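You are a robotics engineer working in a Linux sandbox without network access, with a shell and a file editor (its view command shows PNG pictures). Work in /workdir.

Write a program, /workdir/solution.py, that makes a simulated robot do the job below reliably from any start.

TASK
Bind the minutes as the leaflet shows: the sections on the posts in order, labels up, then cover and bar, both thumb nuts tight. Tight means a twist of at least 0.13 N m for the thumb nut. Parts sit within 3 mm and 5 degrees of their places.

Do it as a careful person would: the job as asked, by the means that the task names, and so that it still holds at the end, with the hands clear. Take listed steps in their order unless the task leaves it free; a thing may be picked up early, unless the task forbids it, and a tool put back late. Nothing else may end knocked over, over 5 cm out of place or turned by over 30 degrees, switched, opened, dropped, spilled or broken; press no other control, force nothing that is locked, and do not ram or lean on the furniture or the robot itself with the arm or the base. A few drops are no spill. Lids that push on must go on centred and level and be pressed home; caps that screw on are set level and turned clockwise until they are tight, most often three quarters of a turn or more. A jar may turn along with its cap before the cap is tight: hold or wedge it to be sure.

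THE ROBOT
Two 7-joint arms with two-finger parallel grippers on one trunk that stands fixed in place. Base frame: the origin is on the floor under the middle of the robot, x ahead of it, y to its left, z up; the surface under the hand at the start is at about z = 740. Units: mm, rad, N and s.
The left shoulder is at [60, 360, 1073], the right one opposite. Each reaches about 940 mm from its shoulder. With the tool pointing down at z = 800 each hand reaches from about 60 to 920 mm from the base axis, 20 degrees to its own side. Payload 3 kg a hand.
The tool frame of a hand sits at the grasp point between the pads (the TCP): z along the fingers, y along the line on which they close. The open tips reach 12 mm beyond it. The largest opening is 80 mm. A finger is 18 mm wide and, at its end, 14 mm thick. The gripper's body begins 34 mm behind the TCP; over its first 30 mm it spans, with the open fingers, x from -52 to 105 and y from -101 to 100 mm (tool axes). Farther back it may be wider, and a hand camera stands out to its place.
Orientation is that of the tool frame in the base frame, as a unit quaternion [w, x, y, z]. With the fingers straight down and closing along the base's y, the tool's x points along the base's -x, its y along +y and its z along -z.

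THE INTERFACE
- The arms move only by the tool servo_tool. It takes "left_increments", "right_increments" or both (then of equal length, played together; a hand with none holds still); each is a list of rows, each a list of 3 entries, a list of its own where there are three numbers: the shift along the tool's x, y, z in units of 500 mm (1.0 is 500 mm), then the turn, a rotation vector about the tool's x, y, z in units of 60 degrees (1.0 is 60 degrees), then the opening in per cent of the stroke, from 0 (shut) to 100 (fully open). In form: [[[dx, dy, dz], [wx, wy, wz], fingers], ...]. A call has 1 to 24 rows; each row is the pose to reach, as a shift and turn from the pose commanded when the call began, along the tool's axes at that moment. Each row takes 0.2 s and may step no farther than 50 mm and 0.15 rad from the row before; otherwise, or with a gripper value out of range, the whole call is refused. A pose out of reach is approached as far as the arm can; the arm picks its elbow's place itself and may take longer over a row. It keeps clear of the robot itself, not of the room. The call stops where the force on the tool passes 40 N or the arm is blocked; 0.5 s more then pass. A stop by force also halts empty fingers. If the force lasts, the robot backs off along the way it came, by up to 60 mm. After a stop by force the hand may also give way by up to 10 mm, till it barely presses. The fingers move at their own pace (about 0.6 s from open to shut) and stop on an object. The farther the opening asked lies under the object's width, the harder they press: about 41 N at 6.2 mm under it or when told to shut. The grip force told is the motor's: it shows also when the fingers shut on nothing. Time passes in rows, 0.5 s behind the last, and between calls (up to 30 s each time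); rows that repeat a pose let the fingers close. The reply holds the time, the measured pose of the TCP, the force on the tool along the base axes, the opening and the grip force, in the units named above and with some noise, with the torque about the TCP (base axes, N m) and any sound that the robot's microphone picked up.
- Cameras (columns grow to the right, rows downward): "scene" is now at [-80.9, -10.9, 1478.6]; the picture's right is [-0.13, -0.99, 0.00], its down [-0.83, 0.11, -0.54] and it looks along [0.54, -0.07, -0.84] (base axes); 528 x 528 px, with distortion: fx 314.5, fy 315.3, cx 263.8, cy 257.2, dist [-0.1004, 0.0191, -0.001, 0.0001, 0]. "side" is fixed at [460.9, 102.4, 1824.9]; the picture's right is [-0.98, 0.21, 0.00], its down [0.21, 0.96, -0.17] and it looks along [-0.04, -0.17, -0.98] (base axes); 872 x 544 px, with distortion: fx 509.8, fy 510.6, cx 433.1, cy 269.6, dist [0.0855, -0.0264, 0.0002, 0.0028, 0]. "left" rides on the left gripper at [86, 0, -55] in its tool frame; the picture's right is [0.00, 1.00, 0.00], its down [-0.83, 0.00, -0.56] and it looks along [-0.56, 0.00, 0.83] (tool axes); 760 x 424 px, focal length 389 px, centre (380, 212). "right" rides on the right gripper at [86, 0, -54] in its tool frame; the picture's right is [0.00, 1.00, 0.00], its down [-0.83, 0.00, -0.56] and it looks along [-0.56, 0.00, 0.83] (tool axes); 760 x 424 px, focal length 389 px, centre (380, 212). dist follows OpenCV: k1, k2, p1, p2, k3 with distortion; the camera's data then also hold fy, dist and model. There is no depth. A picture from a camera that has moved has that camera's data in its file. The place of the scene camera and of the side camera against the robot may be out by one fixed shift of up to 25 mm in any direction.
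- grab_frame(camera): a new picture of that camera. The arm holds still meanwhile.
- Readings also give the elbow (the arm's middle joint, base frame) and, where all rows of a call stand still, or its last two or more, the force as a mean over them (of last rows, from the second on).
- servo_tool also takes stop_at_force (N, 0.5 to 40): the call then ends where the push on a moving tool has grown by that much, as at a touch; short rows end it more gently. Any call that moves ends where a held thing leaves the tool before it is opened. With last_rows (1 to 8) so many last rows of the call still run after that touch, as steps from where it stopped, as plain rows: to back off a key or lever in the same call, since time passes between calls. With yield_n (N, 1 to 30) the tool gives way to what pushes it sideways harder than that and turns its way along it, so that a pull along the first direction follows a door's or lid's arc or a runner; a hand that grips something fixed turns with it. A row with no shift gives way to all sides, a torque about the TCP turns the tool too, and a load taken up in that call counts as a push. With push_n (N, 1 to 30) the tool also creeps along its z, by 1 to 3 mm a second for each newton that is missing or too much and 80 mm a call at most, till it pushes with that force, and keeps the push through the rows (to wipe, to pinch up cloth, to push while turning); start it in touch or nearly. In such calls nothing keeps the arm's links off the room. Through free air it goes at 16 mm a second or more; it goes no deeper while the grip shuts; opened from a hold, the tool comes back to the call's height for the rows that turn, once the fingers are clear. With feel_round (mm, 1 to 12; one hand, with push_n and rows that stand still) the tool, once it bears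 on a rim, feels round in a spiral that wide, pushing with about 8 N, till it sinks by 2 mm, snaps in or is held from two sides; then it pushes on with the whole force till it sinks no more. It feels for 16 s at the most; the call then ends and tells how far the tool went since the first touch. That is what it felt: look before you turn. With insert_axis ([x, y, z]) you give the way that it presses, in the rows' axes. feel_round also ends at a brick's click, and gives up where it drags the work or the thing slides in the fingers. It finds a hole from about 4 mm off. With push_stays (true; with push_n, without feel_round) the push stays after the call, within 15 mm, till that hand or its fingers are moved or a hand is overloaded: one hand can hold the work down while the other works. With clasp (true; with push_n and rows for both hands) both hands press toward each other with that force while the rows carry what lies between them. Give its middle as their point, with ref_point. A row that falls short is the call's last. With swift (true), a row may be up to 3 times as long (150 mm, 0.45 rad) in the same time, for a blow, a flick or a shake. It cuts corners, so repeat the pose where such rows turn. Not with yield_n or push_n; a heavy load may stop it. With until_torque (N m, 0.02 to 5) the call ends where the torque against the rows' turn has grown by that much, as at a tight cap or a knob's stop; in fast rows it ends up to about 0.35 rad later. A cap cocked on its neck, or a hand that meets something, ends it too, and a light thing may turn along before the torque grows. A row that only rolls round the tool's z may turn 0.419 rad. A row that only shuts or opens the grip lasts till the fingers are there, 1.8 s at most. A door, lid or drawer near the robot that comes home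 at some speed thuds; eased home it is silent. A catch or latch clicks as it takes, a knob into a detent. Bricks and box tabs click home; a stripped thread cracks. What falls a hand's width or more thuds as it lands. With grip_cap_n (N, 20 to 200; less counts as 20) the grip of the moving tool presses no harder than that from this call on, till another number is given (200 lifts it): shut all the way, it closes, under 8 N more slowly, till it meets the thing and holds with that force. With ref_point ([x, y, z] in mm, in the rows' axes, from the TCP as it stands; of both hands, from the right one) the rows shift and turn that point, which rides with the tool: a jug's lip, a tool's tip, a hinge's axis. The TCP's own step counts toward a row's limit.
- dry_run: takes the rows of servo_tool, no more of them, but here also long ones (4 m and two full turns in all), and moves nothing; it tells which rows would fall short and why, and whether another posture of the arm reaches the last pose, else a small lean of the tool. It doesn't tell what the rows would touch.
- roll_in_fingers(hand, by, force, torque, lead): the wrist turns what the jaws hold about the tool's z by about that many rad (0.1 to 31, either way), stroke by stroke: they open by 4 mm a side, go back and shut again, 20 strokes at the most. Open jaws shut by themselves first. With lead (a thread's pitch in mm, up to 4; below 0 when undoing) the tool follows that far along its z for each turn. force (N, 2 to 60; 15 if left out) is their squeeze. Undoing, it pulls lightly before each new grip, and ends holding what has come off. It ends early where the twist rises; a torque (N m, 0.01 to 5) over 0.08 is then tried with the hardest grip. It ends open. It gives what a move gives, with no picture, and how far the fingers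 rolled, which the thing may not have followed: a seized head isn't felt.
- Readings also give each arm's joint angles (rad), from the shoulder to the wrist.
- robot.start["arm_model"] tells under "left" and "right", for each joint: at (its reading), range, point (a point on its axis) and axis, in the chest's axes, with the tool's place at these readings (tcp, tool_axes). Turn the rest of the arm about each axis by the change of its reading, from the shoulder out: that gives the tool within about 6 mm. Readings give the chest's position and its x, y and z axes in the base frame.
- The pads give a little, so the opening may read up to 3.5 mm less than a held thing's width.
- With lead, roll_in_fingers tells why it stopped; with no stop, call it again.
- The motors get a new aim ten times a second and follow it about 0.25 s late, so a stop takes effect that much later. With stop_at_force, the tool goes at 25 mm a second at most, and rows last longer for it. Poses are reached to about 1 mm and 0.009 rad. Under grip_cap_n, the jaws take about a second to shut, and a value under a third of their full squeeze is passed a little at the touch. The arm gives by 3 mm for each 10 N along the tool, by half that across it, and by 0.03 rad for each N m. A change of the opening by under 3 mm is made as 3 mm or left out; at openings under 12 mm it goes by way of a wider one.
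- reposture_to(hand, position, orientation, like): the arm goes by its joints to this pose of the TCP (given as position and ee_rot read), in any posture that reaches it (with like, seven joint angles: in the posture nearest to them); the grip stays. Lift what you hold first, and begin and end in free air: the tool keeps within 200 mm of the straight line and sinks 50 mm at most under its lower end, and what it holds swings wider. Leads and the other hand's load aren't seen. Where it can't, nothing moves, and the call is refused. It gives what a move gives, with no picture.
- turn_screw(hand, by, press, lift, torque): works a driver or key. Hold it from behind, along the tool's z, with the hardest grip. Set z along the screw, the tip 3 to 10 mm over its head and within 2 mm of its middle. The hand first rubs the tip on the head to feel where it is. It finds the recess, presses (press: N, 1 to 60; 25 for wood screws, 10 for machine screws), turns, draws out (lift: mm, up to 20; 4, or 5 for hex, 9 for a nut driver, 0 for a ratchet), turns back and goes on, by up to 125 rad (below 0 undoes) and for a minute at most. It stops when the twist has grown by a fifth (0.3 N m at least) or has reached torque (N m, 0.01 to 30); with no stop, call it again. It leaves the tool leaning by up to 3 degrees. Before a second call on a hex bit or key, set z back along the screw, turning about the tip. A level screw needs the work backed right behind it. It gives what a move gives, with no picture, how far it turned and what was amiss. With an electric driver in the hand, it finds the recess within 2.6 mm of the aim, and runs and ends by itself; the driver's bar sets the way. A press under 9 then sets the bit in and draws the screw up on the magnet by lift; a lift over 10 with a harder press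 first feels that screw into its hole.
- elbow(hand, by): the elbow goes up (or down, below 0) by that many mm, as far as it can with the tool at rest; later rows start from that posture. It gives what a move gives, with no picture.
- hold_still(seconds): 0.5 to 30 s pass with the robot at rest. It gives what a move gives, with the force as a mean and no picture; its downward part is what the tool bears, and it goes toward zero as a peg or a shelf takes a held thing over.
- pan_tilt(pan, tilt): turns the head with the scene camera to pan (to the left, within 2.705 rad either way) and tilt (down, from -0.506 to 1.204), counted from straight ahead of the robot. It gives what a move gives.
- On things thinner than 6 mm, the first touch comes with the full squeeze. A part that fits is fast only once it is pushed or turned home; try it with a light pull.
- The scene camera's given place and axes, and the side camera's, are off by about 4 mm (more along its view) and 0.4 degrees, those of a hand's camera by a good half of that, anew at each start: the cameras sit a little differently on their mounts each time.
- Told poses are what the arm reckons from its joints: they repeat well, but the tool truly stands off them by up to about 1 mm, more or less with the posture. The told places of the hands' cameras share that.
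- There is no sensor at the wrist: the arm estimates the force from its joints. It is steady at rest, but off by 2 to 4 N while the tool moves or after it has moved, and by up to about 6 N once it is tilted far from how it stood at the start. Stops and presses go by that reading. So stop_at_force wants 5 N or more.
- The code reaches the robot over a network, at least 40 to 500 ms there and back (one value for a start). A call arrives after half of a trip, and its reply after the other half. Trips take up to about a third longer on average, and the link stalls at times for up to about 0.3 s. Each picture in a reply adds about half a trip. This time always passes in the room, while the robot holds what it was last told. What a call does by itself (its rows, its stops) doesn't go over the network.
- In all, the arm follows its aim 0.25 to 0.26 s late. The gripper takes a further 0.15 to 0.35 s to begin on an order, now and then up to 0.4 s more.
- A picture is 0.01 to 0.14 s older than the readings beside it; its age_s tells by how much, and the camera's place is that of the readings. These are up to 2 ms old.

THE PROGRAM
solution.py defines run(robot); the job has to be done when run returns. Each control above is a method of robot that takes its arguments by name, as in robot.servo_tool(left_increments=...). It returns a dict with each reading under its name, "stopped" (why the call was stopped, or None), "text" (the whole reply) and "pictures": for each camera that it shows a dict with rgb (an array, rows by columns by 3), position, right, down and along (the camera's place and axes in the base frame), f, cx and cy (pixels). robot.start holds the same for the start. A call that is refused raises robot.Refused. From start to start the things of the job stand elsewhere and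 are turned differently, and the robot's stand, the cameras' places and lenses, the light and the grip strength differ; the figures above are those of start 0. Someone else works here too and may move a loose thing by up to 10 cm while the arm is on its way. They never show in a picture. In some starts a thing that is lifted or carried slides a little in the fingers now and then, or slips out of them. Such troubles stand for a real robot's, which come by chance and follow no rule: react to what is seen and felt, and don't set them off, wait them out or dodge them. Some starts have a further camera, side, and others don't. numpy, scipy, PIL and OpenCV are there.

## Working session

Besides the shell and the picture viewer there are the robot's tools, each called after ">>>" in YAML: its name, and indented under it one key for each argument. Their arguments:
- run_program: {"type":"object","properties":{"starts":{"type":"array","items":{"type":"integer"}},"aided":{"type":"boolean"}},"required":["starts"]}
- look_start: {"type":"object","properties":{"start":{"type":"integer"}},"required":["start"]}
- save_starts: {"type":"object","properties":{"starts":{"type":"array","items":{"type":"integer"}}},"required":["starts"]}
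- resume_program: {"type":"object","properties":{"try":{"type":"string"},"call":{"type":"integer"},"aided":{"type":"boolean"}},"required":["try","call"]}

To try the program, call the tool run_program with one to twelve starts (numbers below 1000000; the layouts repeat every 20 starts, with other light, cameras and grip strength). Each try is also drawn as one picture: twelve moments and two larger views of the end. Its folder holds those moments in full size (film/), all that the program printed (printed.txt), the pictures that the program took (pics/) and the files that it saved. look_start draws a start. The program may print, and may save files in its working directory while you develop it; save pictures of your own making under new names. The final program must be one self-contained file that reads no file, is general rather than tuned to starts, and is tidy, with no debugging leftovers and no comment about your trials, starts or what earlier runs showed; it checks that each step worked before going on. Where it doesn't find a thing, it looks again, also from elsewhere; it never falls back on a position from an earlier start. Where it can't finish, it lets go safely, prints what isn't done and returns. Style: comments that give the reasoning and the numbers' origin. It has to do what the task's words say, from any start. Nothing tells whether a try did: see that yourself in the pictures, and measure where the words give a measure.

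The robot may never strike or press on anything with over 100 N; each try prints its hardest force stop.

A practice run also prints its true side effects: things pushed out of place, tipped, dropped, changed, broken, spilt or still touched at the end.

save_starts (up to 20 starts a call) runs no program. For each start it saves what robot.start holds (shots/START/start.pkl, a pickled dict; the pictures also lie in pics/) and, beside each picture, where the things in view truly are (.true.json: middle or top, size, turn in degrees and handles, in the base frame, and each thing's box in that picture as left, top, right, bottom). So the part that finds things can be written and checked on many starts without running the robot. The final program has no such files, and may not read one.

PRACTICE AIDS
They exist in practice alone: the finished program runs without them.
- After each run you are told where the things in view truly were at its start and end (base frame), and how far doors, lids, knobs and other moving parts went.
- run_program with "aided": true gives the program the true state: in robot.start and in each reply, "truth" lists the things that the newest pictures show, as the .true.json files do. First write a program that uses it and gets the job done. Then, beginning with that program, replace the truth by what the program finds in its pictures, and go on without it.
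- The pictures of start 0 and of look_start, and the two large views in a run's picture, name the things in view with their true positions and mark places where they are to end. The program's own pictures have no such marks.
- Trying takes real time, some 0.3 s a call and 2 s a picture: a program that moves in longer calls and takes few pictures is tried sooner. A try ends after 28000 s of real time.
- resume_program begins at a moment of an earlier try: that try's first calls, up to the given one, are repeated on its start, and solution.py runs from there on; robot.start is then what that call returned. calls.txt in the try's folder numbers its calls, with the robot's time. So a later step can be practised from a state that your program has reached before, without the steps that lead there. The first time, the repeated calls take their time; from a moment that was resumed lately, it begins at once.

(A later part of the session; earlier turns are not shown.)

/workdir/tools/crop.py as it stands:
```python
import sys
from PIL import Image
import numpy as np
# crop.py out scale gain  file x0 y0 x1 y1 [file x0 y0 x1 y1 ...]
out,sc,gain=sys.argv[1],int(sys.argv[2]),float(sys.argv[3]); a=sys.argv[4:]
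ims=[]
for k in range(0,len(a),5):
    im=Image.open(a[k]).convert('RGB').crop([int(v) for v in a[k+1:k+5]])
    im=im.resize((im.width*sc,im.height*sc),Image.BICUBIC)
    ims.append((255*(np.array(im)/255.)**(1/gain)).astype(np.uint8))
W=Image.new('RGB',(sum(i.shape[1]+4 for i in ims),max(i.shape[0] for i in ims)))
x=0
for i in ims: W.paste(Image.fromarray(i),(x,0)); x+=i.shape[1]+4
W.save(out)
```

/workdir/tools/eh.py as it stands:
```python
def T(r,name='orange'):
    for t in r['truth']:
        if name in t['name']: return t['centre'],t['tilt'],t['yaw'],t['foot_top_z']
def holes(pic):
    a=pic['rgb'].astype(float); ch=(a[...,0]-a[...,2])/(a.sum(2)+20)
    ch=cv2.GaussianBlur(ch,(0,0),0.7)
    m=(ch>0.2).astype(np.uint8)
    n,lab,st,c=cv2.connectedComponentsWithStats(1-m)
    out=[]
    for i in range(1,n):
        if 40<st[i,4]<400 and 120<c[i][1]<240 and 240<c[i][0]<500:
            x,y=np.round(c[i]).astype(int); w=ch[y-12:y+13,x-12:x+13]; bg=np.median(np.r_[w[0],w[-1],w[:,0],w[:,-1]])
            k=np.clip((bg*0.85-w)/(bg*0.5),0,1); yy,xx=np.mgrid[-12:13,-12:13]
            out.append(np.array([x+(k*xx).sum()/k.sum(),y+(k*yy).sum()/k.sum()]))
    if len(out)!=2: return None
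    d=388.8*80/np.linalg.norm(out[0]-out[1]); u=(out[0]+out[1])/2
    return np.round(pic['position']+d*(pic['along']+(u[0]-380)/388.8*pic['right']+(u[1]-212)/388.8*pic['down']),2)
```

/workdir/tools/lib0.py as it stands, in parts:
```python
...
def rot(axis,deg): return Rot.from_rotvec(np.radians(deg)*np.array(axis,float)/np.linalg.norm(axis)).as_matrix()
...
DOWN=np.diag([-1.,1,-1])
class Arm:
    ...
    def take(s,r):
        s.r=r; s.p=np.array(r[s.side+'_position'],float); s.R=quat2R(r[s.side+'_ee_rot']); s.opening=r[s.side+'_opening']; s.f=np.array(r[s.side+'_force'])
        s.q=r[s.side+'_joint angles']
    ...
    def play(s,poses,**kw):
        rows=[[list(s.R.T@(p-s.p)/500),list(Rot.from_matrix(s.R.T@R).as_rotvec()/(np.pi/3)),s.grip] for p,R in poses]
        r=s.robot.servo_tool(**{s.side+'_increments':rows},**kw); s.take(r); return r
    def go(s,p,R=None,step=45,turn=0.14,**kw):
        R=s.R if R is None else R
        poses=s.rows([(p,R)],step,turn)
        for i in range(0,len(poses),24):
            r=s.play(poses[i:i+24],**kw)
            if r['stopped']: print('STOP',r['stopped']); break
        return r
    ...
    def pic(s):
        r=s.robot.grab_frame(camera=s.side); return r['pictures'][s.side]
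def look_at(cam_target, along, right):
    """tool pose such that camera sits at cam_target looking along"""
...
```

View /workdir/tmp/m.png

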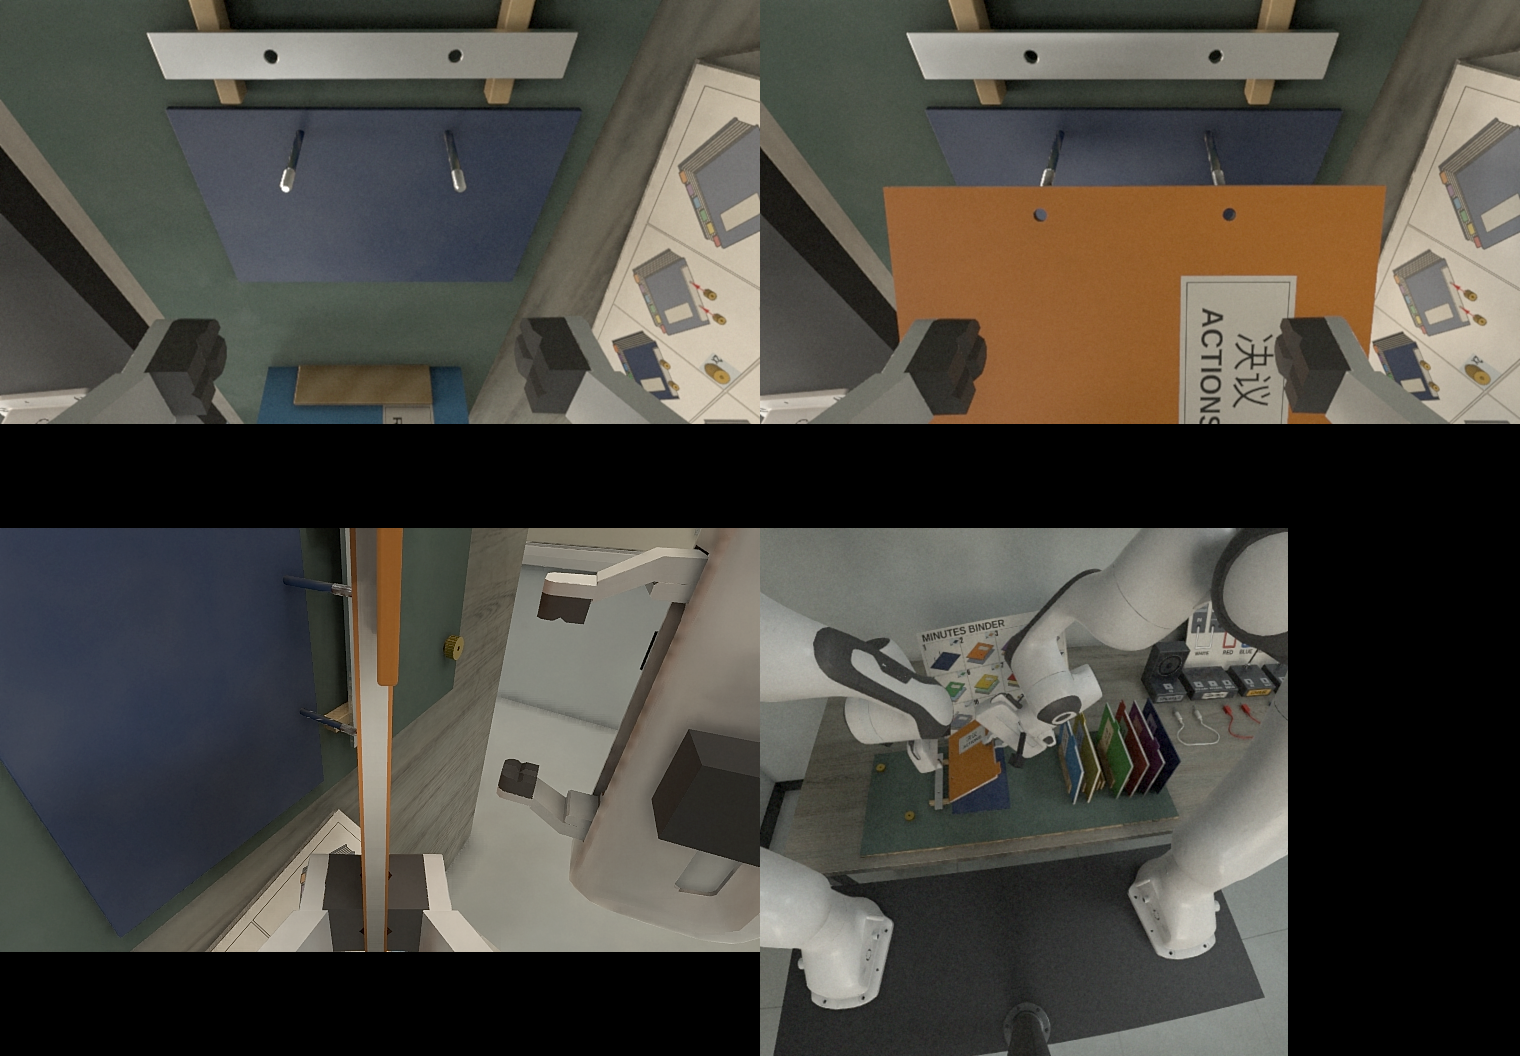

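```bash
cd /workdir; cat > tools/e3.py <<'E'
def run(robot):
    L=Arm(robot,'left');R=Arm(robot,'right')
    p0,R0=R.p.copy(),R.R.copy()
    C=np.array([419.9,111.0,795.3])
    h0=holes(L.pic()); print(h0)
    for yy in (9,7,6,5,4,3,2,1,0,-2):
        g=p0+C+yy*Y-h0
        R.go(g+12*Z,R0,step=6)
        a=holes(L.pic())-C; g=g+(np.array([0,yy,12])-a)
        out=[]
        for nn in (3,-2):
            r=R.go(g+nn*Z,R0,step=2)
            h=holes(L.pic())-C; out.append((np.round(h,1).tolist(),np.round(R.p-g,1).tolist(),R.f.tolist()))
        print(yy,out,T(r,'back')[0])
        R.go(g+12*Z,R0,step=6)
    R.go(R.p+[0,-60,120])
    p,Rl=look_at([463,165,815],[0,-1,-0.35],[1,0,0]);print(p)
    L.go(p+[0,0,60],Rl); L.go(p,Rl); L.pic()
E
cat tools/lib0.py tools/eh.py tools/e3.py > solution.py
```

```text
(no output)
```

>>> resume_program:
  try: "runs/009_start0"
  call: 14
  aided: true

```text
start 0: the program ran to its end; ended at 75 s after 75 calls; force stops 0; side effects: minutes orange is still touched; picture: runs/010_start0/film.png
truly, at the start (base frame, mm): orange section middle [408.0, -268.0, 829.0], turned 41.0 degrees; purple section middle [408.0, -385.0, 829.0], turned 40.0 degrees; blue section middle [408.0, -190.0, 829.0], turned 40.0 degrees; green section middle [408.0, -307.0, 829.0], turned 39.0 degrees; yellow section middle [408.0, -229.0, 829.0], turned 38.0 degrees; red section middle [408.0, -346.0, 829.0], turned 38.0 degrees; binder cover middle [408.0, -424.0, 825.0], turned -52.0 degrees; clamp bar middle [418.0, 160.0, 763.0], turned -90.0 degrees; thumb nut middle [484.0, 328.0, 756.0], turned 1.0 degrees; thumb nut middle [319.0, 235.0, 756.0], turned 61.0 degrees; binder back middle [423.0, -30.0, 774.0], turned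 -90.0 degrees; binder leaflet middle [715.0, -41.0, 873.0], turned -79.0 degrees; binding board middle [388.0, -50.0, 764.0], turned -90.0 degrees; white lead middle [494.0, -640.0, 743.0]; white plug middle [585.0, -604.0, 747.0], turned -90.0 degrees; white plug middle [585.0, -676.0, 747.0], turned -90.0 degrees
truly, at the end (base frame, mm): orange section middle [421.0, -5.0, 966.0], turned -89.0 degrees; purple section middle [408.0, -385.0, 829.0], turned 45.0 degrees; blue section middle [408.0, -190.0, 829.0], turned 44.0 degrees; green section middle [408.0, -307.0, 829.0], turned 43.0 degrees; yellow section middle [408.0, -229.0, 829.0], turned 42.0 degrees; red section middle [408.0, -346.0, 829.0], turned 42.0 degrees; binder cover middle [408.0, -424.0, 825.0], turned -34.0 degrees; clamp bar middle [418.0, 160.0, 763.0], turned -90.0 degrees; thumb nut middle [484.0, 328.0, 756.0], turned 1.0 degrees; thumb nut middle [319.0, 235.0, 756.0], turned 61.0 degrees; binder back middle [422.0, 46.0, 774.0], turned -90.0 degrees; binding board middle [388.0, -50.0, 764.0], turned -90.0 degrees; binder leaflet middle [715.0, -41.0, 873.0], turned -79.0 degrees
[420.74 112.25 812.47]
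9 [([-0.2, 10.7, 4.8], [-0.3, 0.4, 3.6], [1.5, -1.1, -0.8]), ([0.8, 11.2, 0.8], [0.1, 0.1, -1.5], [1.4, -0.6, 0.2])] [422.0, 51.0, 774.0]
7 [([-0.4, 7.5, 3.8], [-0.1, -0.3, 3.0], [2.8, -0.5, -0.6]), ([-0.9, 9.7, 1.2], [-0.5, 0.5, -1.7], [1.5, 0.5, 3.0])] [422.0, 51.0, 774.0]
6 [([0.9, 6.5, 4.0], [0.8, -0.5, 2.9], [1.3, 0.6, 0.0]), ([0.8, 7.8, 3.3], [-0.1, -0.6, 0.1], [3.8, -2.4, 5.9])] [422.0, 51.0, 774.0]
5 [([-0.0, 5.8, 3.6], [0.3, -0.1, 3.6], [0.4, -0.8, 1.3]), ([0.6, 7.6, 3.2], [0.4, 0.2, -0.2], [1.6, -0.3, 5.1])] [422.0, 50.0, 774.0]
4 [([0.0, 5.8, 4.9], [0.4, -0.2, 3.5], [1.9, -1.1, -1.7]), ([-0.4, 7.8, 2.3], [0.2, 0.5, -1.4], [2.2, -0.6, 1.2])] [422.0, 49.0, 774.0]
3 [([-0.5, 2.4, 4.0], [-0.4, -0.3, 3.0], [2.3, -1.0, -1.1]), ([-0.1, 5.0, 3.3], [1.2, 0.2, -0.2], [2.5, -2.7, 3.9])] [422.0, 49.0, 774.0]
2 [([0.3, 4.1, 3.9], [0.4, 0.4, 3.0], [2.2, -0.4, -0.2]), ([-0.3, 5.1, 3.6], [0.4, -0.6, -0.6], [2.4, -1.6, 3.6])] [422.0, 49.0, 774.0]
1 [([0.3, 0.6, 2.6], [1.1, -0.3, 3.3], [0.9, -2.0, -1.4]), ([0.2, 2.0, 2.2], [0.3, -0.8, 0.2], [1.8, -5.1, 3.7])] [422.0, 49.0, 775.0]
0 [([-1.3, 0.9, 5.6], [-0.1, -0.3, 3.8], [2.8, 1.0, 2.3]), ([-0.8, -0.1, 1.4], [-0.2, -1.1, -0.8], [0.8, -3.9, 6.0])] [421.0, 48.0, 774.0]
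-2 [([-0.8, -2.4, 3.7], [-0.6, -0.4, 2.9], [1.6, -0.2, -1.0]), ([-0.2, -2.2, 1.8], [0.9, -1.1, -0.4], [-1.2, -3.8, 3.9])] [422.0, 46.0, 774.0]
[463.          63.15442917 821.96273674]
```

```bash
cd /workdir; d=runs/010_start0/pics; f=$(ls $d/*left.png | tail -1); python3 tools/crop.py tmp/m.png 1 1.3 $f 0 0 760 424; python3 - <<E
import cv2,numpy as np
a=cv2.imread("$f")
b=cv2.resize(a[120:260,330:430],None,fx=6,fy=6,interpolation=cv2.INTER_CUBIC)
c=np.zeros((840,1360,3),np.uint8);c[:424,:760]=a;c[:,760:]=b
cv2.imwrite('tmp/m.png',(255*(c/255.)**0.75).astype(np.uint8))
E
cat ${f%png}json
```

```text
{"position": [462.6, 164.8, 813.7], "right": [1.0, 0.0074, -0.0007], "down": [0.003, -0.3263, 0.9453], "along": [0.0067, -0.9452, -0.3263], "f": 388.8, "cx": 380.0, "cy": 212.0, "age_s": 0.074}
```

View /workdir/tmp/m.png

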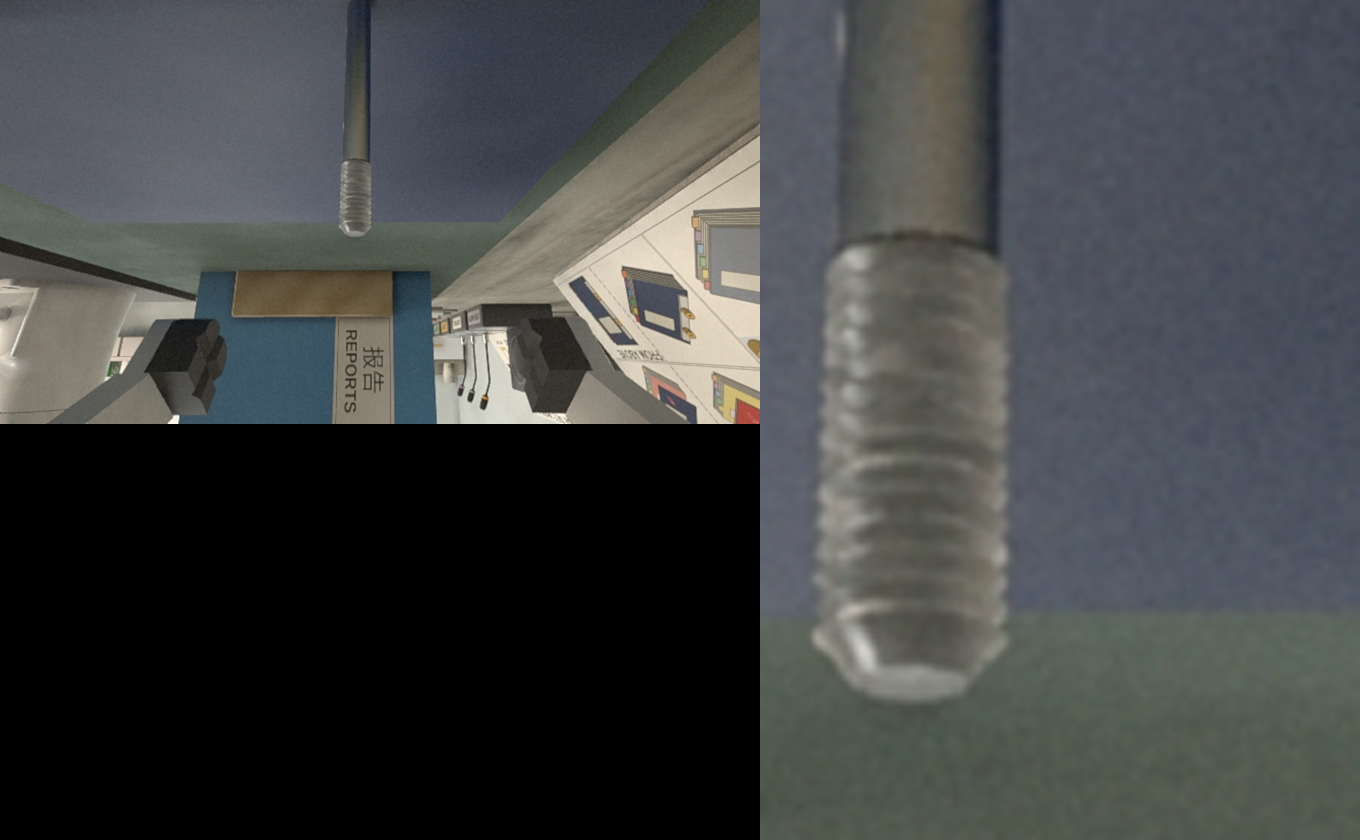

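```bash
cd /workdir; cat > tools/e3.py <<'E'
def run(robot):
    L=Arm(robot,'left');R=Arm(robot,'right')
    p0,R0=R.p.copy(),R.R.copy()
    C=np.array([419.9,111.0,795.3])
    def H():
        h=holes(L.pic()); return None if h is None else np.round(h-C,1)
    g=p0-H()
    R.go(g+[0,4,9],R0,step=6); g=R.p-H(); 
    r=R.go(g+[0,3.5,1],R0,step=2); print(H(),R.p-g,R.f,T(r,'back'))
    r=R.go(g+[0,0.5,0.0],R0,step=1); print(H(),R.p-g,R.f,T(r,'back'))
    p1=R.p.copy()
    for o in (8,20,50,80):
        R.grip=o/0.8; r=R.play([(p1,R0)]*2); print(o,H(),T(r),T(r,'back')[0])
    Cc=np.array([R.p[0],112.5,797])
    def pose(E,tau,s):
        Rr=rot(X,90-tau)@DOWN
        return E+41*Rr[:,1]+s*Rr[:,2],Rr
    for ye,ze,tau,s in [(-131,839,38,3),(-134,830,41,3),(-136,820,44,3),(-137,810,46,3),(-137,800,48,3),(-137,790,50,3),(-137,780,52,3),(-140,772,55,3),(-150,770,55,3),(-165,780,55,3)]:
        p,Rr=pose(np.array([Cc[0],Cc[1]+ye,ze]),tau,s)
        r=R.go(p,Rr,step=4,turn=0.03); print(ze,R.f,H(),T(r),T(r,'back')[0])
    robot.grab_frame(camera='scene')
E
cat tools/lib0.py tools/eh.py tools/e3.py > solution.py
```

```text
(no output)
```

>>> resume_program:
  try: "runs/009_start0"
  call: 14
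  aided: true

```text
start 0: the program ran to its end; ended at 44 s after 36 calls; force stops 0; side effects: none; picture: runs/011_start0/film.png
truly, at the start (base frame, mm): orange section middle [408.0, -268.0, 829.0], turned 41.0 degrees; purple section middle [408.0, -385.0, 829.0], turned 40.0 degrees; blue section middle [408.0, -190.0, 829.0], turned 40.0 degrees; green section middle [408.0, -307.0, 829.0], turned 39.0 degrees; yellow section middle [408.0, -229.0, 829.0], turned 38.0 degrees; red section middle [408.0, -346.0, 829.0], turned 38.0 degrees; binder cover middle [408.0, -424.0, 825.0], turned -52.0 degrees; clamp bar middle [418.0, 160.0, 763.0], turned -90.0 degrees; thumb nut middle [484.0, 328.0, 756.0], turned 1.0 degrees; thumb nut middle [319.0, 235.0, 756.0], turned 61.0 degrees; binder back middle [423.0, -30.0, 774.0], turned -90.0 degrees; binder leaflet middle [715.0, -41.0, 873.0], turned -79.0 degrees; binding board middle [388.0, -50.0, 764.0], turned -90.0 degrees; white lead middle [494.0, -640.0, 743.0]; white plug middle [585.0, -604.0, 747.0], turned -90.0 degrees; white plug middle [585.0, -676.0, 747.0], turned -90.0 degrees
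truly, at the end (base frame, mm): orange section middle [423.0, 46.0, 755.0], turned -90.0 degrees; purple section middle [408.0, -385.0, 829.0], turned 47.0 degrees; blue section middle [408.0, -190.0, 829.0], turned 47.0 degrees; green section middle [408.0, -307.0, 829.0], turned 46.0 degrees; yellow section middle [408.0, -229.0, 829.0], turned 45.0 degrees; red section middle [408.0, -346.0, 829.0], turned 45.0 degrees; binder cover middle [408.0, -424.0, 825.0], turned -43.0 degrees; clamp bar middle [418.0, 160.0, 763.0], turned -90.0 degrees; thumb nut middle [484.0, 328.0, 756.0], turned 1.0 degrees; thumb nut middle [319.0, 235.0, 756.0], turned 61.0 degrees; binder back middle [422.0, 52.0, 774.0], turned -90.0 degrees; binding board middle [388.0, -50.0, 764.0], turned -90.0 degrees; binder leaflet middle [715.0, -41.0, 873.0], turned -79.0 degrees
[0.4 5.1 3.6] [0.  3.8 1.3] [ 0.2 -1.4  1.3] ([422.0, 51.0, 774.0], 0, -90.0, [749.0, 799.0])
[0.2 1.7 1.8] [0.  0.8 0.1] [ 2.7  1.2 -0.1] ([422.0, 50.0, 774.0], 0, -90.0, [749.0, 799.0])
8 [0.1 1.7 2.1] ([423.0, 56.0, 836.0], 34, -90.0, [789.0, 883.0]) [422.0, 50.0, 774.0]
20 [0.1 1.1 1.6] ([423.0, 54.0, 833.0], 31, -90.0, [789.0, 878.0]) [422.0, 50.0, 774.0]
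50 [-0.   0.5  1.3] ([423.0, 51.0, 827.0], 26, -90.0, [790.0, 865.0]) [422.0, 50.0, 774.0]
80 [-0.4  0.5  1.4] ([423.0, 48.0, 819.0], 19, -90.0, [790.0, 849.0]) [422.0, 50.0, 774.0]
839 [ 3.4 -1.8  0.5] [-0.4  0.4  1.1] ([423.0, 47.0, 818.0], 19, -90.0, [790.0, 847.0]) [422.0, 50.0, 774.0]
830 [ 2.3 -2.2 -1.3] [-0.7 -0.3 -0.1] ([423.0, 46.0, 813.0], 15, -90.0, [790.0, 836.0]) [422.0, 50.0, 774.0]
820 [ 1.8 -0.5 -0.1] [-0.8 -0.4 -4.9] ([423.0, 46.0, 802.0], 14, -90.0, [780.0, 825.0]) [422.0, 50.0, 774.0]
810 [ 2.6 -1.3 -0.1] [-0.8 -0.5 -5. ] ([423.0, 46.0, 791.0], 14, -90.0, [767.0, 814.0]) [422.0, 50.0, 774.0]
800 [ 0.9 -2.5 -1.1] None ([423.0, 46.0, 780.0], 15, -90.0, [757.0, 803.0]) [422.0, 50.0, 774.0]
790 [ 0.5 -2.   1.1] None ([423.0, 46.0, 772.0], 12, -90.0, [753.0, 792.0]) [422.0, 50.0, 774.0]
780 [ 0.6 -0.8 -0.1] None ([423.0, 46.0, 768.0], 9, -90.0, [753.0, 783.0]) [422.0, 52.0, 774.0]
772 [ 2.3 -1.9 -0.6] None ([423.0, 46.0, 760.0], 4, -90.0, [753.0, 768.0]) [422.0, 52.0, 774.0]
770 [ 0.3  0.3 -0.5] None ([423.0, 46.0, 755.0], 0, -90.0, [753.0, 758.0]) [422.0, 52.0, 774.0]
780 [ 1.3  0.1 -1.6] None ([423.0, 46.0, 755.0], 0, -90.0, [753.0, 758.0]) [422.0, 52.0, 774.0]
```

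```bash
cd /workdir; cat > tools/e3.py <<'E'
def run(robot):
    L=Arm(robot,'left');R=Arm(robot,'right')
    R.go(R.p+[0,0,15])
    p0,R0=R.p.copy(),R.R.copy()
    def mv(d,n=1,hold=0):
        rows=[[list(R0.T@np.array(d,float)*(i+1)/n/500),[0,0,0],0] for i in range(n)]
        rows+=[rows[-1]]*hold
        r=robot.servo_tool(right_increments=rows);R.take(r)
        return np.round(R.p-p0,1),np.round(Rot.from_matrix(R.R@R0.T).as_rotvec()*1000,0),np.round(R.p+130*R.R[:,2]-p0-130*R0[:,2],1)
    for i in range(3): print('zero',mv([0,0,0]))
    s=np.zeros(3)
    for d in [[0,0.3,0]]*6+[[0,-0.3,0]]*6+[[0.5,0,0]]*4+[[0,0,-1]]*4+[[0,10,10],[0,-10,-10]]*2:
        s+=d; print(np.round(s,1),mv(d))
    print('hold')
    for d in [[0,10,10],[0,-10,-10]]*2+[[1,0,0],[0,1,0],[0,0,1]]:
        s+=d; print(np.round(s,1),mv(d,2,6))
    for i in range(3):
        r=robot.hold_still(seconds=1);R.take(r);print(np.round(R.p-p0,1))
    print(r['text'])
E
cat tools/lib0.py tools/eh.py tools/e3.py > solution.py
```

```text
(no output)
```

>>> resume_program:
  try: "runs/009_start0"
  call: 14

```text
start 0: the program ran to its end; ended at 63 s after 38 calls; force stops 0; side effects: minutes orange is still touched; picture: runs/012_start0/film.png
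truly, at the start (base frame, mm): orange section middle [408.0, -268.0, 829.0], turned 41.0 degrees; purple section middle [408.0, -385.0, 829.0], turned 40.0 degrees; blue section middle [408.0, -190.0, 829.0], turned 40.0 degrees; green section middle [408.0, -307.0, 829.0], turned 39.0 degrees; yellow section middle [408.0, -229.0, 829.0], turned 38.0 degrees; red section middle [408.0, -346.0, 829.0], turned 38.0 degrees; binder cover middle [408.0, -424.0, 825.0], turned -52.0 degrees; clamp bar middle [418.0, 160.0, 763.0], turned -90.0 degrees; thumb nut middle [484.0, 328.0, 756.0], turned 1.0 degrees; thumb nut middle [319.0, 235.0, 756.0], turned 61.0 degrees; binder back middle [423.0, -30.0, 774.0], turned -90.0 degrees; binder leaflet middle [715.0, -41.0, 873.0], turned -79.0 degrees; binding board middle [388.0, -50.0, 764.0], turned -90.0 degrees; white lead middle [494.0, -640.0, 743.0]; white plug middle [585.0, -604.0, 747.0], turned -90.0 degrees; white plug middle [585.0, -676.0, 747.0], turned -90.0 degrees
truly, at the end (base frame, mm): orange section middle [426.0, 58.0, 865.0], turned -90.0 degrees; purple section middle [408.0, -385.0, 829.0], turned 50.0 degrees; blue section middle [408.0, -190.0, 829.0], turned 49.0 degrees; green section middle [408.0, -307.0, 829.0], turned 48.0 degrees; yellow section middle [408.0, -229.0, 829.0], turned 48.0 degrees; red section middle [408.0, -346.0, 829.0], turned 47.0 degrees; binder cover middle [408.0, -424.0, 825.0], turned -49.0 degrees; clamp bar middle [418.0, 160.0, 763.0], turned -90.0 degrees; thumb nut middle [484.0, 328.0, 756.0], turned 1.0 degrees; thumb nut middle [319.0, 235.0, 756.0], turned 61.0 degrees; binder back middle [422.0, 51.0, 774.0], turned -90.0 degrees; binding board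 middle [388.0, -50.0, 764.0], turned -90.0 degrees; binder leaflet middle [715.0, -41.0, 873.0], turned -79.0 degrees
.] (array([ 0.8,  0.1, -0.1]), array([0., 0., 0.]), array([ 0.8,  0.1, -0.1]))
[ 1.5 -0.   0. ] (array([ 0.7,  0.1, -0.1]), array([0., 0., 0.]), array([ 0.7,  0.1, -0.1]))
[ 2. -0.  0.] (array([ 1.8,  0. , -0.4]), array([0., 0., 0.]), array([ 1.8,  0. , -0.4]))
[ 2. -0. -1.] (array([ 1.7,  0.1, -0.9]), array([ 3.,  0., -0.]), array([ 1.7,  0.3, -0.6]))
[ 2. -0. -2.] (array([ 1.7,  0.3, -2.5]), array([ 3.,  0., -0.]), array([ 1.7,  0.5, -2.2]))
[ 2. -0. -3.] (array([ 1.8,  0.3, -2.6]), array([0., 0., 0.]), array([ 1.8,  0.3, -2.6]))
[ 2. -0. -4.] (array([ 1.7,  0.2, -4.1]), array([0., 0., 0.]), array([ 1.7,  0.2, -4.1]))
[ 2. 10.  6.] (array([ 1.4, 10.3,  5.8]), array([ 4., -2., -1.]), array([ 1.6, 10.6,  6.3]))
[ 2.  0. -4.] (array([ 2.1,  0.7, -3.7]), array([ 6., -2., -1.]), array([ 2.3,  1.2, -3. ]))
[ 2. 10.  6.] (array([ 1.6, 10.1,  6.1]), array([ 4., -2., -1.]), array([ 1.8, 10.4,  6.6]))
[ 2.  0. -4.] (array([ 1.6,  0.1, -4.6]), array([ 4., -2., -1.]), array([ 1.8,  0.4, -4.1]))
hold
[ 2. 10.  6.] (array([1.9, 9.8, 5.9]), array([ 4., -2., -1.]), array([ 2.1, 10.1,  6.4]))
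[ 2.  0. -4.] (array([ 1.6,  0. , -4.1]), array([ 4., -2., -1.]), array([ 1.8,  0.3, -3.6]))
[ 2. 10.  6.] (array([1.7, 9.9, 6. ]), array([ 4., -2., -1.]), array([ 1.9, 10.2,  6.5]))
[ 2.  0. -4.] (array([ 1.6,  0.1, -4. ]), array([ 4., -2., -1.]), array([ 1.8,  0.4, -3.5]))
[ 3.  0. -4.] (array([ 2.4,  0. , -4.3]), array([ 4., -2., -1.]), array([ 2.6,  0.3, -3.8]))
[ 3.  1. -4.] (array([ 2.5,  1. , -4.2]), array([ 4., -2., -1.]), array([ 2.7,  1.3, -3.7]))
[ 3.  1. -3.] (array([ 2.5,  1.3, -3.2]), array([ 4., -2., -1.]), array([ 2.7,  1.6, -2.7]))
[ 2.5  1.3 -3.2]
[ 2.5  1.3 -3.2]
[ 2.5  1.3 -3.2]
clock: 63.1
left_position: [422.5, 135.5, 892.0]
left_ee_rot: [0.064, 0.703, 0.705, -0.066]
left_force: [-0.5, -1.0, -0.9]
left_mean force: [-0.55, -1.0, -0.97]
left_moment: [0.19, 0.11, 0.1]
left_opening: 80.0
left_grasp_force: 0.1
left_joint angles: [0.311, -0.038, 0.243, 2.686, 0.414, 0.431, -1.388]
left_elbow: [118.1, 319.9, 1392.0]
right_position: [426.0, 9.6, 900.6]
right_ee_rot: [0.0, 0.0, 0.887, 0.462]
right_force: [3.3, -1.5, -1.3]
right_mean force: [3.29, -1.65, -1.39]
right_moment: [-0.05, 0.04, 0.26]
right_opening: 4.8
right_grasp_force: 41.0
right_joint angles: [0.248, 0.185, 0.412, 2.452, 1.773, 0.668, -0.96]
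right_elbow: [180.1, -294.9, 1370.0]
chest position: [-0.1, -0.1, 1072.9]
chest axes: [[1.0, 0.0, 0.0], [0.0, 1.0, 0.0], [0.0, 0.0, 1.0]]
head pan, tilt: [-0.131, 1.0]
```

```bash
cd /workdir; sed 's/array//g' $(ls -d runs/* | tail -1)/printed.txt | head -48
```

```text
zero (([-0.3,  0. , -0.1]), ([0., 0., 0.]), ([-0.3,  0. , -0.1]))
zero (([-0.4,  0. , -0.2]), ([0., 0., 0.]), ([-0.4,  0. , -0.2]))
zero (([-0.4,  0. , -0.2]), ([0., 0., 0.]), ([-0.4,  0. , -0.2]))
[0.  0.3 0. ] (([-0.4,  0. , -0.2]), ([0., 0., 0.]), ([-0.4,  0. , -0.2]))
[0.  0.6 0. ] (([-0.4,  0. , -0.2]), ([0., 0., 0.]), ([-0.4,  0. , -0.2]))
[0.  0.9 0. ] (([-0.3,  1.2,  0.4]), ([0., 0., 0.]), ([-0.3,  1.2,  0.4]))
[0.  1.2 0. ] (([-0.3,  1.2,  0.2]), ([0., 0., 0.]), ([-0.3,  1.2,  0.2]))
[0.  1.5 0. ] (([-0.3,  1.2,  0.1]), ([0., 0., 0.]), ([-0.3,  1.2,  0.1]))
[0.  1.8 0. ] (([-0.3,  1.2,  0.2]), ([0., 0., 0.]), ([-0.3,  1.2,  0.2]))
[0.  1.5 0. ] (([-0.3,  1.2,  0.2]), ([0., 0., 0.]), ([-0.3,  1.2,  0.2]))
[0.  1.2 0. ] (([-0.3,  1.2,  0.2]), ([0., 0., 0.]), ([-0.3,  1.2,  0.2]))
[0.  0.9 0. ] (([-0.3,  1.2,  0.2]), ([0., 0., 0.]), ([-0.3,  1.2,  0.2]))
[0.  0.6 0. ] (([-0.5,  0.3, -0.2]), ([ 3.,  0., -0.]), ([-0.5,  0.5,  0.1]))
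[0.  0.3 0. ] (([-0.4,  0.4, -0.1]), ([0., 0., 0.]), ([-0.4,  0.4, -0.1]))
[ 0. -0.  0.] (([-0.4,  0.4, -0.1]), ([0., 0., 0.]), ([-0.4,  0.4, -0.1]))
[ 0.5 -0.   0. ] (([-0.4,  0.4, -0.1]), ([0., 0., 0.]), ([-0.4,  0.4, -0.1]))
[ 1. -0.  0.] (([ 0.8,  0.1, -0.1]), ([0., 0., 0.]), ([ 0.8,  0.1, -0.1]))
[ 1.5 -0.   0. ] (([ 0.7,  0.1, -0.1]), ([0., 0., 0.]), ([ 0.7,  0.1, -0.1]))
[ 2. -0.  0.] (([ 1.8,  0. , -0.4]), ([0., 0., 0.]), ([ 1.8,  0. , -0.4]))
[ 2. -0. -1.] (([ 1.7,  0.1, -0.9]), ([ 3.,  0., -0.]), ([ 1.7,  0.3, -0.6]))
[ 2. -0. -2.] (([ 1.7,  0.3, -2.5]), ([ 3.,  0., -0.]), ([ 1.7,  0.5, -2.2]))
[ 2. -0. -3.] (([ 1.8,  0.3, -2.6]), ([0., 0., 0.]), ([ 1.8,  0.3, -2.6]))
[ 2. -0. -4.] (([ 1.7,  0.2, -4.1]), ([0., 0., 0.]), ([ 1.7,  0.2, -4.1]))
[ 2. 10.  6.] (([ 1.4, 10.3,  5.8]), ([ 4., -2., -1.]), ([ 1.6, 10.6,  6.3]))
[ 2.  0. -4.] (([ 2.1,  0.7, -3.7]), ([ 6., -2., -1.]), ([ 2.3,  1.2, -3. ]))
[ 2. 10.  6.] (([ 1.6, 10.1,  6.1]), ([ 4., -2., -1.]), ([ 1.8, 10.4,  6.6]))
[ 2.  0. -4.] (([ 1.6,  0.1, -4.6]), ([ 4., -2., -1.]), ([ 1.8,  0.4, -4.1]))
hold
[ 2. 10.  6.] (([1.9, 9.8, 5.9]), ([ 4., -2., -1.]), ([ 2.1, 10.1,  6.4]))
[ 2.  0. -4.] (([ 1.6,  0. , -4.1]), ([ 4., -2., -1.]), ([ 1.8,  0.3, -3.6]))
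[ 2. 10.  6.] (([1.7, 9.9, 6. ]), ([ 4., -2., -1.]), ([ 1.9, 10.2,  6.5]))
[ 2.  0. -4.] (([ 1.6,  0.1, -4. ]), ([ 4., -2., -1.]), ([ 1.8,  0.4, -3.5]))
[ 3.  0. -4.] (([ 2.4,  0. , -4.3]), ([ 4., -2., -1.]), ([ 2.6,  0.3, -3.8]))
[ 3.  1. -4.] (([ 2.5,  1. , -4.2]), ([ 4., -2., -1.]), ([ 2.7,  1.3, -3.7]))
[ 3.  1. -3.] (([ 2.5,  1.3, -3.2]), ([ 4., -2., -1.]), ([ 2.7,  1.6, -2.7]))
[ 2.5  1.3 -3.2]
[ 2.5  1.3 -3.2]
[ 2.5  1.3 -3.2]
clock: 63.1
left_position: [422.5, 135.5, 892.0]
left_ee_rot: [0.064, 0.703, 0.705, -0.066]
left_force: [-0.5, -1.0, -0.9]
left_mean force: [-0.55, -1.0, -0.97]
left_moment: [0.19, 0.11, 0.1]
left_opening: 80.0
left_grasp_force: 0.1
left_joint angles: [0.311, -0.038, 0.243, 2.686, 0.414, 0.431, -1.388]
left_elbow: [118.1, 319.9, 1392.0]
```

```bash
cd /workdir; mkdir -p src; cat > src/a_core.py <<'E'
import cv2
import numpy as np
from scipy import ndimage
from scipy.optimize import least_squares, linear_sum_assignment
from scipy.spatial.transform import Rotation

X, Y, Z = np.eye(3)
DOWN = np.diag([-1.0, 1.0, -1.0])   # fingers down, closing along y, camera toward the robot


class Trouble(Exception):
    """A step failed in a way that the program cannot mend."""


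# ---------------------------------------------------------------- geometry

def rot(axis, degrees):
    return Rotation.from_rotvec(np.radians(degrees) * np.asarray(axis, float)).as_matrix()


def unit(v):
    return np.asarray(v, float) / np.linalg.norm(v)


def angle_between(R0, R1):
    return float(np.linalg.norm(Rotation.from_matrix(R0.T @ R1).as_rotvec()))


class Frame:
    """A level frame: an origin and a turn about the vertical, in degrees."""

    def __init__(self, origin, yaw=0.0):
        self.origin, self.yaw = np.array(origin, float), float(yaw)
        self.R = rot(Z, yaw)

    def at(self, x, y=0.0, z=0.0):
        return self.origin + self.R @ np.array([x, y, z], float)

    def points(self, local):
        return self.origin + np.asarray(local, float) @ self.R.T

    def local(self, p):
        return (np.asarray(p, float) - self.origin) @ self.R


# ---------------------------------------------------------------- pictures

class View:
    """One picture with its camera. `mount` corrects the told place (3 mm, 3 rad, camera axes)."""

    def __init__(self, picture, mount=np.zeros(6)):
        self.picture = picture
        self.rgb = np.asarray(picture["rgb"], np.float32)
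        self.f = np.array([picture["f"], picture.get("fy", picture["f"])], float)
        self.c = np.array([picture["cx"], picture["cy"]], float) - 0.5   # pixel centres
        self.told_axes = np.array([picture[k] for k in ("right", "down", "along")], float).T
        self.told_position = np.array(picture["position"], float)
        self.set_mount(mount)

    def set_mount(self, mount):
        self.position = self.told_position + self.told_axes @ mount[:3]
        self.axes = self.told_axes @ Rotation.from_rotvec(mount[3:]).as_matrix()

    def project(self, points):
        q = (np.asarray(points, float) - self.position) @ self.axes
        return q[..., :2] / np.maximum(q[..., 2:], 1e-3) * self.f + self.c

    def ray(self, pixels):
        q = (np.asarray(pixels, float) - self.c) / self.f
        return np.concatenate([q, np.ones(q.shape[:-1] + (1,))], -1) @ self.axes.T

    def on_plane(self, pixels, point, normal=Z):
        d = self.ray(pixels)
        return self.position + d * ((point - self.position) @ normal / (d @ normal))[..., None]

    def sample(self, points, image=None):
        """Colours at 3D points (an array of rows by columns); NaN outside the picture."""
        uv = self.project(points).astype(np.float32)
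        return cv2.remap(self.rgb if image is None else image, uv[..., 0], uv[..., 1],
                         cv2.INTER_LINEAR, borderValue=(np.nan,) * 4)


# ---------------------------------------------------------------- arms

CAMERA_AT = np.array([86.0, 0.0, -55.0])                    # in the tool frame
CAMERA_AXES = rot(Y, -34.2) @ rot(Z, 90)                    # right, down, along in the tool frame


def camera_pose(eye, target, right):
    """The tool pose that puts the hand camera at `eye`, looking at `target`."""
    along = unit(np.asarray(target, float) - eye)
    right = unit(right - along * (right @ along))
    R = np.array([right, np.cross(along, right), along]).T @ CAMERA_AXES.T
    return eye - R @ CAMERA_AT, R


class Arm:
    """One arm. Rows count from the commanded pose, so that pose is tracked beside the measured one."""

    def __init__(self, robot, side):
        self.robot, self.side = robot, side
        self.mount = np.zeros(6)
        self.read(robot.start)
        self.sync()
        self.asked = float(np.clip(self.opening, 0, 80))

    def read(self, reply):
        w, x, y, z = reply[self.side + "_ee_rot"]
        self.R_now = Rotation.from_quat([x, y, z, w]).as_matrix()
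        self.p_now = np.array(reply[self.side + "_position"], float)
        self.force = np.array(reply[self.side + "_force"], float)
        self.opening = float(reply[self.side + "_opening"])
        self.reply = reply
        return reply

    def sync(self):
        self.p, self.R = self.p_now.copy(), self.R_now.copy()

    def rows(self, poses):
        return [[(self.R.T @ (p - self.p) / 500).tolist(),
                 (Rotation.from_matrix(self.R.T @ R).as_rotvec() / (np.pi / 3)).tolist(),
                 self.asked / 0.8] for p, R in poses]

    def play(self, poses, **options):
        """Runs poses as rows; returns why it stopped, or None."""
        for i in range(0, len(poses), 24):
            part = poses[i:i + 24]
            self.read(self.robot.servo_tool(**{self.side + "_increments": self.rows(part)}, **options))
            self.p, self.R = np.array(part[-1][0], float), part[-1][1]
            if self.reply["stopped"]:
                self.sync()
                return self.reply["stopped"]
        return None

    def steps(self, way, step, turn):
        poses, (p0, R0) = [], (self.p, self.R)
        for p, R in way:
            w = Rotation.from_matrix(R0.T @ R).as_rotvec()
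            n = max(1, int(np.ceil(max(np.linalg.norm(p - p0) / step, np.linalg.norm(w) / turn))))
            poses += [(p0 + (p - p0) * k / n, R0 @ Rotation.from_rotvec(w * k / n).as_matrix())
                      for k in range(1, n + 1)]
            p0, R0 = p, R
        return poses

    def follow(self, way, step=40.0, turn=0.13, settle=0, **options):
        """Straight lines through (position, orientation) pairs; `settle` repeats the last row."""
        poses = self.steps(way, step, turn)
        return self.play(poses + poses[-1:] * settle, **options)

    def go(self, p, R=None, **options):
        return self.follow([(np.array(p, float), self.R if R is None else R)], **options)

    def fingers(self, opening, **options):
        self.asked = float(opening)
        return self.play([(self.p, self.R)] * 2, **options)

    def look(self):
        reply = self.robot.grab_frame(camera=self.side)
        return View(reply["pictures"][self.side], self.mount)
E
python3 - <<'E'
exec(open('/workdir/src/a_core.py').read())
print(CAMERA_AXES.T.round(3))
import pickle
for i in range(20):
    s=pickle.load(open(f'/workdir/shots/{i}/start.pkl','rb'))
    o=[]
    for c in('left','right'):
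        p=s['pictures'][c]; w,x,y,z=s[c+'_ee_rot'];R=Rotation.from_quat([x,y,z,w]).as_matrix()
        o.append((p['f'],p['cx'],p['cy'],p.get('dist'),p['rgb'].shape,(R.T@(p['position']-np.array(s[c+'_position']))).round(1).tolist(),(R.T@p['along']).round(2).tolist(),round(np.degrees(angle_between(R,DOWN)))))
    print(i,o)
E
cat > tools/e5.py <<'E'
import json
def run(robot):
    L=Arm(robot,'left');R=Arm(robot,'right')
    th={t['name']:t for t in robot.start['truth']}
    B=Frame([*th['binding board']['centre'][:2],749])
    tags=[]
    def snap(a,tag):
        v=a.look(); print(tag,np.round(a.p_now-a.p,1),a.reply['stopped'],a.reply[a.side+'_joint angles'])
        d=dict(v.picture); d['truth']=robot.start['truth']+a.reply['truth']; d['p']=a.p_now; d['R']=a.R_now
        import pickle; pickle.dump(d,open(tag+'.pkl','wb'))
    R.go([400,-430,1120],DOWN)
    L.follow([(np.array([L.p[0],L.p[1],1100]),DOWN),camera_pose(np.array([380,80,1230.]),[482,80,749],Y)]); snap(L,'survey')
    L.go(*camera_pose(B.at(-30,30,400),B.at(330,30,160),Y)); snap(L,'leaflet')
    P=B.at(35,81,50)
    L.follow([(P+[15,0,150],DOWN),(P+[15,0,45],DOWN)],settle=3); snap(L,'cal0')
    L.go(P+[0,-15,45],rot(Z,-90)@DOWN,settle=3); snap(L,'cal1')
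    L.go(P+[-15,0,45],rot(Z,-170)@DOWN,settle=3); snap(L,'cal2')
    L.go(*camera_pose(P+[0,118,130],P+[0,-12,0],X),settle=3); snap(L,'cal3')
    L.go(B.at(35,210,70),DOWN); snap(L,'bar')
    nuts=[t for t in robot.start['truth'] if t['name']=='thumb nut']
    for k,n in enumerate(nuts[:2]):
        p=np.array(n['centre'])+[0,0,70]
        L.go(L.p*[1,1,0]+[0,0,900]);L.go(p+[0,0,70],DOWN); L.go(p,DOWN); snap(L,'nut%d'%k)
    L.go(L.p*[1,1,0]+[0,0,950]); L.go(B.at(0,300,250))
    R.go(*camera_pose(B.at(-20,-257,400),B.at(30,-257,150),Y)); snap(R,'rack')
    R.go(*camera_pose(B.at(-10,-140,310),B.at(30,-140,150),Y)); snap(R,'slot0')
    R.go(*camera_pose(B.at(-10,-257,310),B.at(30,-257,150),Y)); snap(R,'slot3')
    R.go(*camera_pose(B.at(-10,-374,310),B.at(30,-374,150),Y)); snap(R,'slot6')
E
cat src/a_core.py tools/e5.py > solution.py
```

```text
[[ 0.     1.     0.   ]
 [-0.827  0.    -0.562]
 [-0.562  0.     0.827]]
0 [(388.8, 380.0, 212.0, None, (424, 760, 3), [85.2, -0.7, -54.0], [-0.56, -0.0, 0.83], 0), (388.8, 380.0, 212.0, None, (424, 760, 3), [85.9, -0.5, -54.5], [-0.56, -0.0, 0.83], 0)]
1 [(388.8, 380.0, 212.0, None, (424, 760, 3), [85.9, 0.9, -54.0], [-0.56, 0.0, 0.83], 0), (388.8, 380.0, 212.0, None, (424, 760, 3), [85.2, 0.1, -54.5], [-0.56, 0.0, 0.83], 0)]
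2 [(388.8, 380.0, 212.0, None, (424, 760, 3), [84.9, 0.1, -54.3], [-0.56, -0.0, 0.83], 0), (388.8, 380.0, 212.0, None, (424, 760, 3), [85.3, -0.0, -54.4], [-0.56, -0.0, 0.83], 0)]
3 [(388.8, 380.0, 212.0, None, (424, 760, 3), [86.4, 0.1, -53.7], [-0.56, 0.0, 0.83], 0), (388.8, 380.0, 212.0, None, (424, 760, 3), [85.3, 0.2, -54.7], [-0.56, -0.0, 0.83], 0)]
4 [(388.8, 380.0, 212.0, None, (424, 760, 3), [86.4, -0.0, -53.9], [-0.56, 0.0, 0.83], 0), (388.8, 380.0, 212.0, None, (424, 760, 3), [86.0, 0.4, -54.3], [-0.56, 0.0, 0.83], 0)]
5 [(388.8, 380.0, 212.0, None, (424, 760, 3), [86.3, -0.5, -54.2], [-0.56, 0.0, 0.83], 0), (388.8, 380.0, 212.0, None, (424, 760, 3), [85.9, 0.6, -54.8], [-0.56, 0.0, 0.83], 0)]
6 [(388.8, 380.0, 212.0, None, (424, 760, 3), [85.8, 0.9, -54.1], [-0.56, -0.0, 0.83], 0), (388.8, 380.0, 212.0, None, (424, 760, 3), [85.3, 0.0, -54.6], [-0.56, -0.0, 0.83], 0)]
7 [(388.8, 380.0, 212.0, None, (424, 760, 3), [86.0, 0.4, -53.5], [-0.56, -0.0, 0.83], 0), (388.8, 380.0, 212.0, None, (424, 760, 3), [85.2, 0.1, -54.3], [-0.56, 0.0, 0.83], 0)]
8 [(388.8, 380.0, 212.0, None, (424, 760, 3), [86.3, -0.1, -54.1], [-0.56, 0.0, 0.83], 0), (388.8, 380.0, 212.0, None, (424, 760, 3), [85.5, 0.2, -54.5], [-0.56, 0.0, 0.83], 0)]
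9 [(388.8, 380.0, 212.0, None, (424, 760, 3), [85.6, -0.3, -54.2], [-0.56, 0.0, 0.83], 0), (388.8, 380.0, 212.0, None, (424, 760, 3), [85.9, 0.3, -54.4], [-0.56, -0.0, 0.83], 0)]
10 [(388.8, 380.0, 212.0, None, (424, 760, 3), [85.3, -0.8, -53.9], [-0.56, 0.0, 0.83], 0), (388.8, 380.0, 212.0, None, (424, 760, 3), [85.9, -0.2, -54.6], [-0.56, -0.0, 0.83], 0)]
11 [(388.8, 380.0, 212.0, None, (424, 760, 3), [85.7, -0.7, -53.8], [-0.56, -0.0, 0.83], 0), (388.8, 380.0, 212.0, None, (424, 760, 3), [86.1, -0.3, -54.2], [-0.56, -0.0, 0.83], 0)]
12 [(388.8, 380.0, 212.0, None, (424, 760, 3), [85.3, -0.4, -53.9], [-0.56, 0.0, 0.83], 0), (388.8, 380.0, 212.0, None, (424, 760, 3), [85.9, -0.3, -54.6], [-0.56, 0.0, 0.83], 0)]
13 [(388.8, 380.0, 212.0, None, (424, 760, 3), [84.9, 0.2, -53.8], [-0.56, 0.0, 0.83], 0), (388.8, 380.0, 212.0, None, (424, 760, 3), [85.7, -0.5, -54.3], [-0.56, 0.0, 0.83], 0)]
14 [(388.8, 380.0, 212.0, None, (424, 760, 3), [86.0, 0.7, -53.9], [-0.56, -0.0, 0.83], 0), (388.8, 380.0, 212.0, None, (424, 760, 3), [85.3, 0.2, -54.6], [-0.56, -0.0, 0.83], 0)]
15 [(388.8, 380.0, 212.0, None, (424, 760, 3), [85.5, 1.1, -53.9], [-0.56, -0.0, 0.83], 0), (388.8, 380.0, 212.0, None, (424, 760, 3), [85.1, 0.2, -54.4], [-0.56, -0.0, 0.83], 0)]
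16 [(388.8, 380.0, 212.0, None, (424, 760, 3), [85.9, 0.6, -54.1], [-0.56, 0.0, 0.83], 0), (388.8, 380.0, 212.0, None, (424, 760, 3), [85.3, 0.2, -54.3], [-0.57, 0.0, 0.82], 0)]
17 [(388.8, 380.0, 212.0, None, (424, 760, 3), [85.5, -0.7, -53.7], [-0.56, 0.0, 0.83], 0), (388.8, 380.0, 212.0, None, (424, 760, 3), [86.3, -0.1, -54.6], [-0.56, 0.0, 0.83], 0)]
18 [(388.8, 380.0, 212.0, None, (424, 760, 3), [86.2, 0.1, -54.1], [-0.56, 0.0, 0.83], 0), (388.8, 380.0, 212.0, None, (424, 760, 3), [85.8, 0.4, -54.8], [-0.56, 0.0, 0.83], 0)]
19 [(388.8, 380.0, 212.0, None, (424, 760, 3), [85.7, 0.4, -53.9], [-0.56, 0.0, 0.83], 0), (388.8, 380.0, 212.0, None, (424, 760, 3), [85.1, -0.1, -54.4], [-0.56, 0.0, 0.83], 0)]
```

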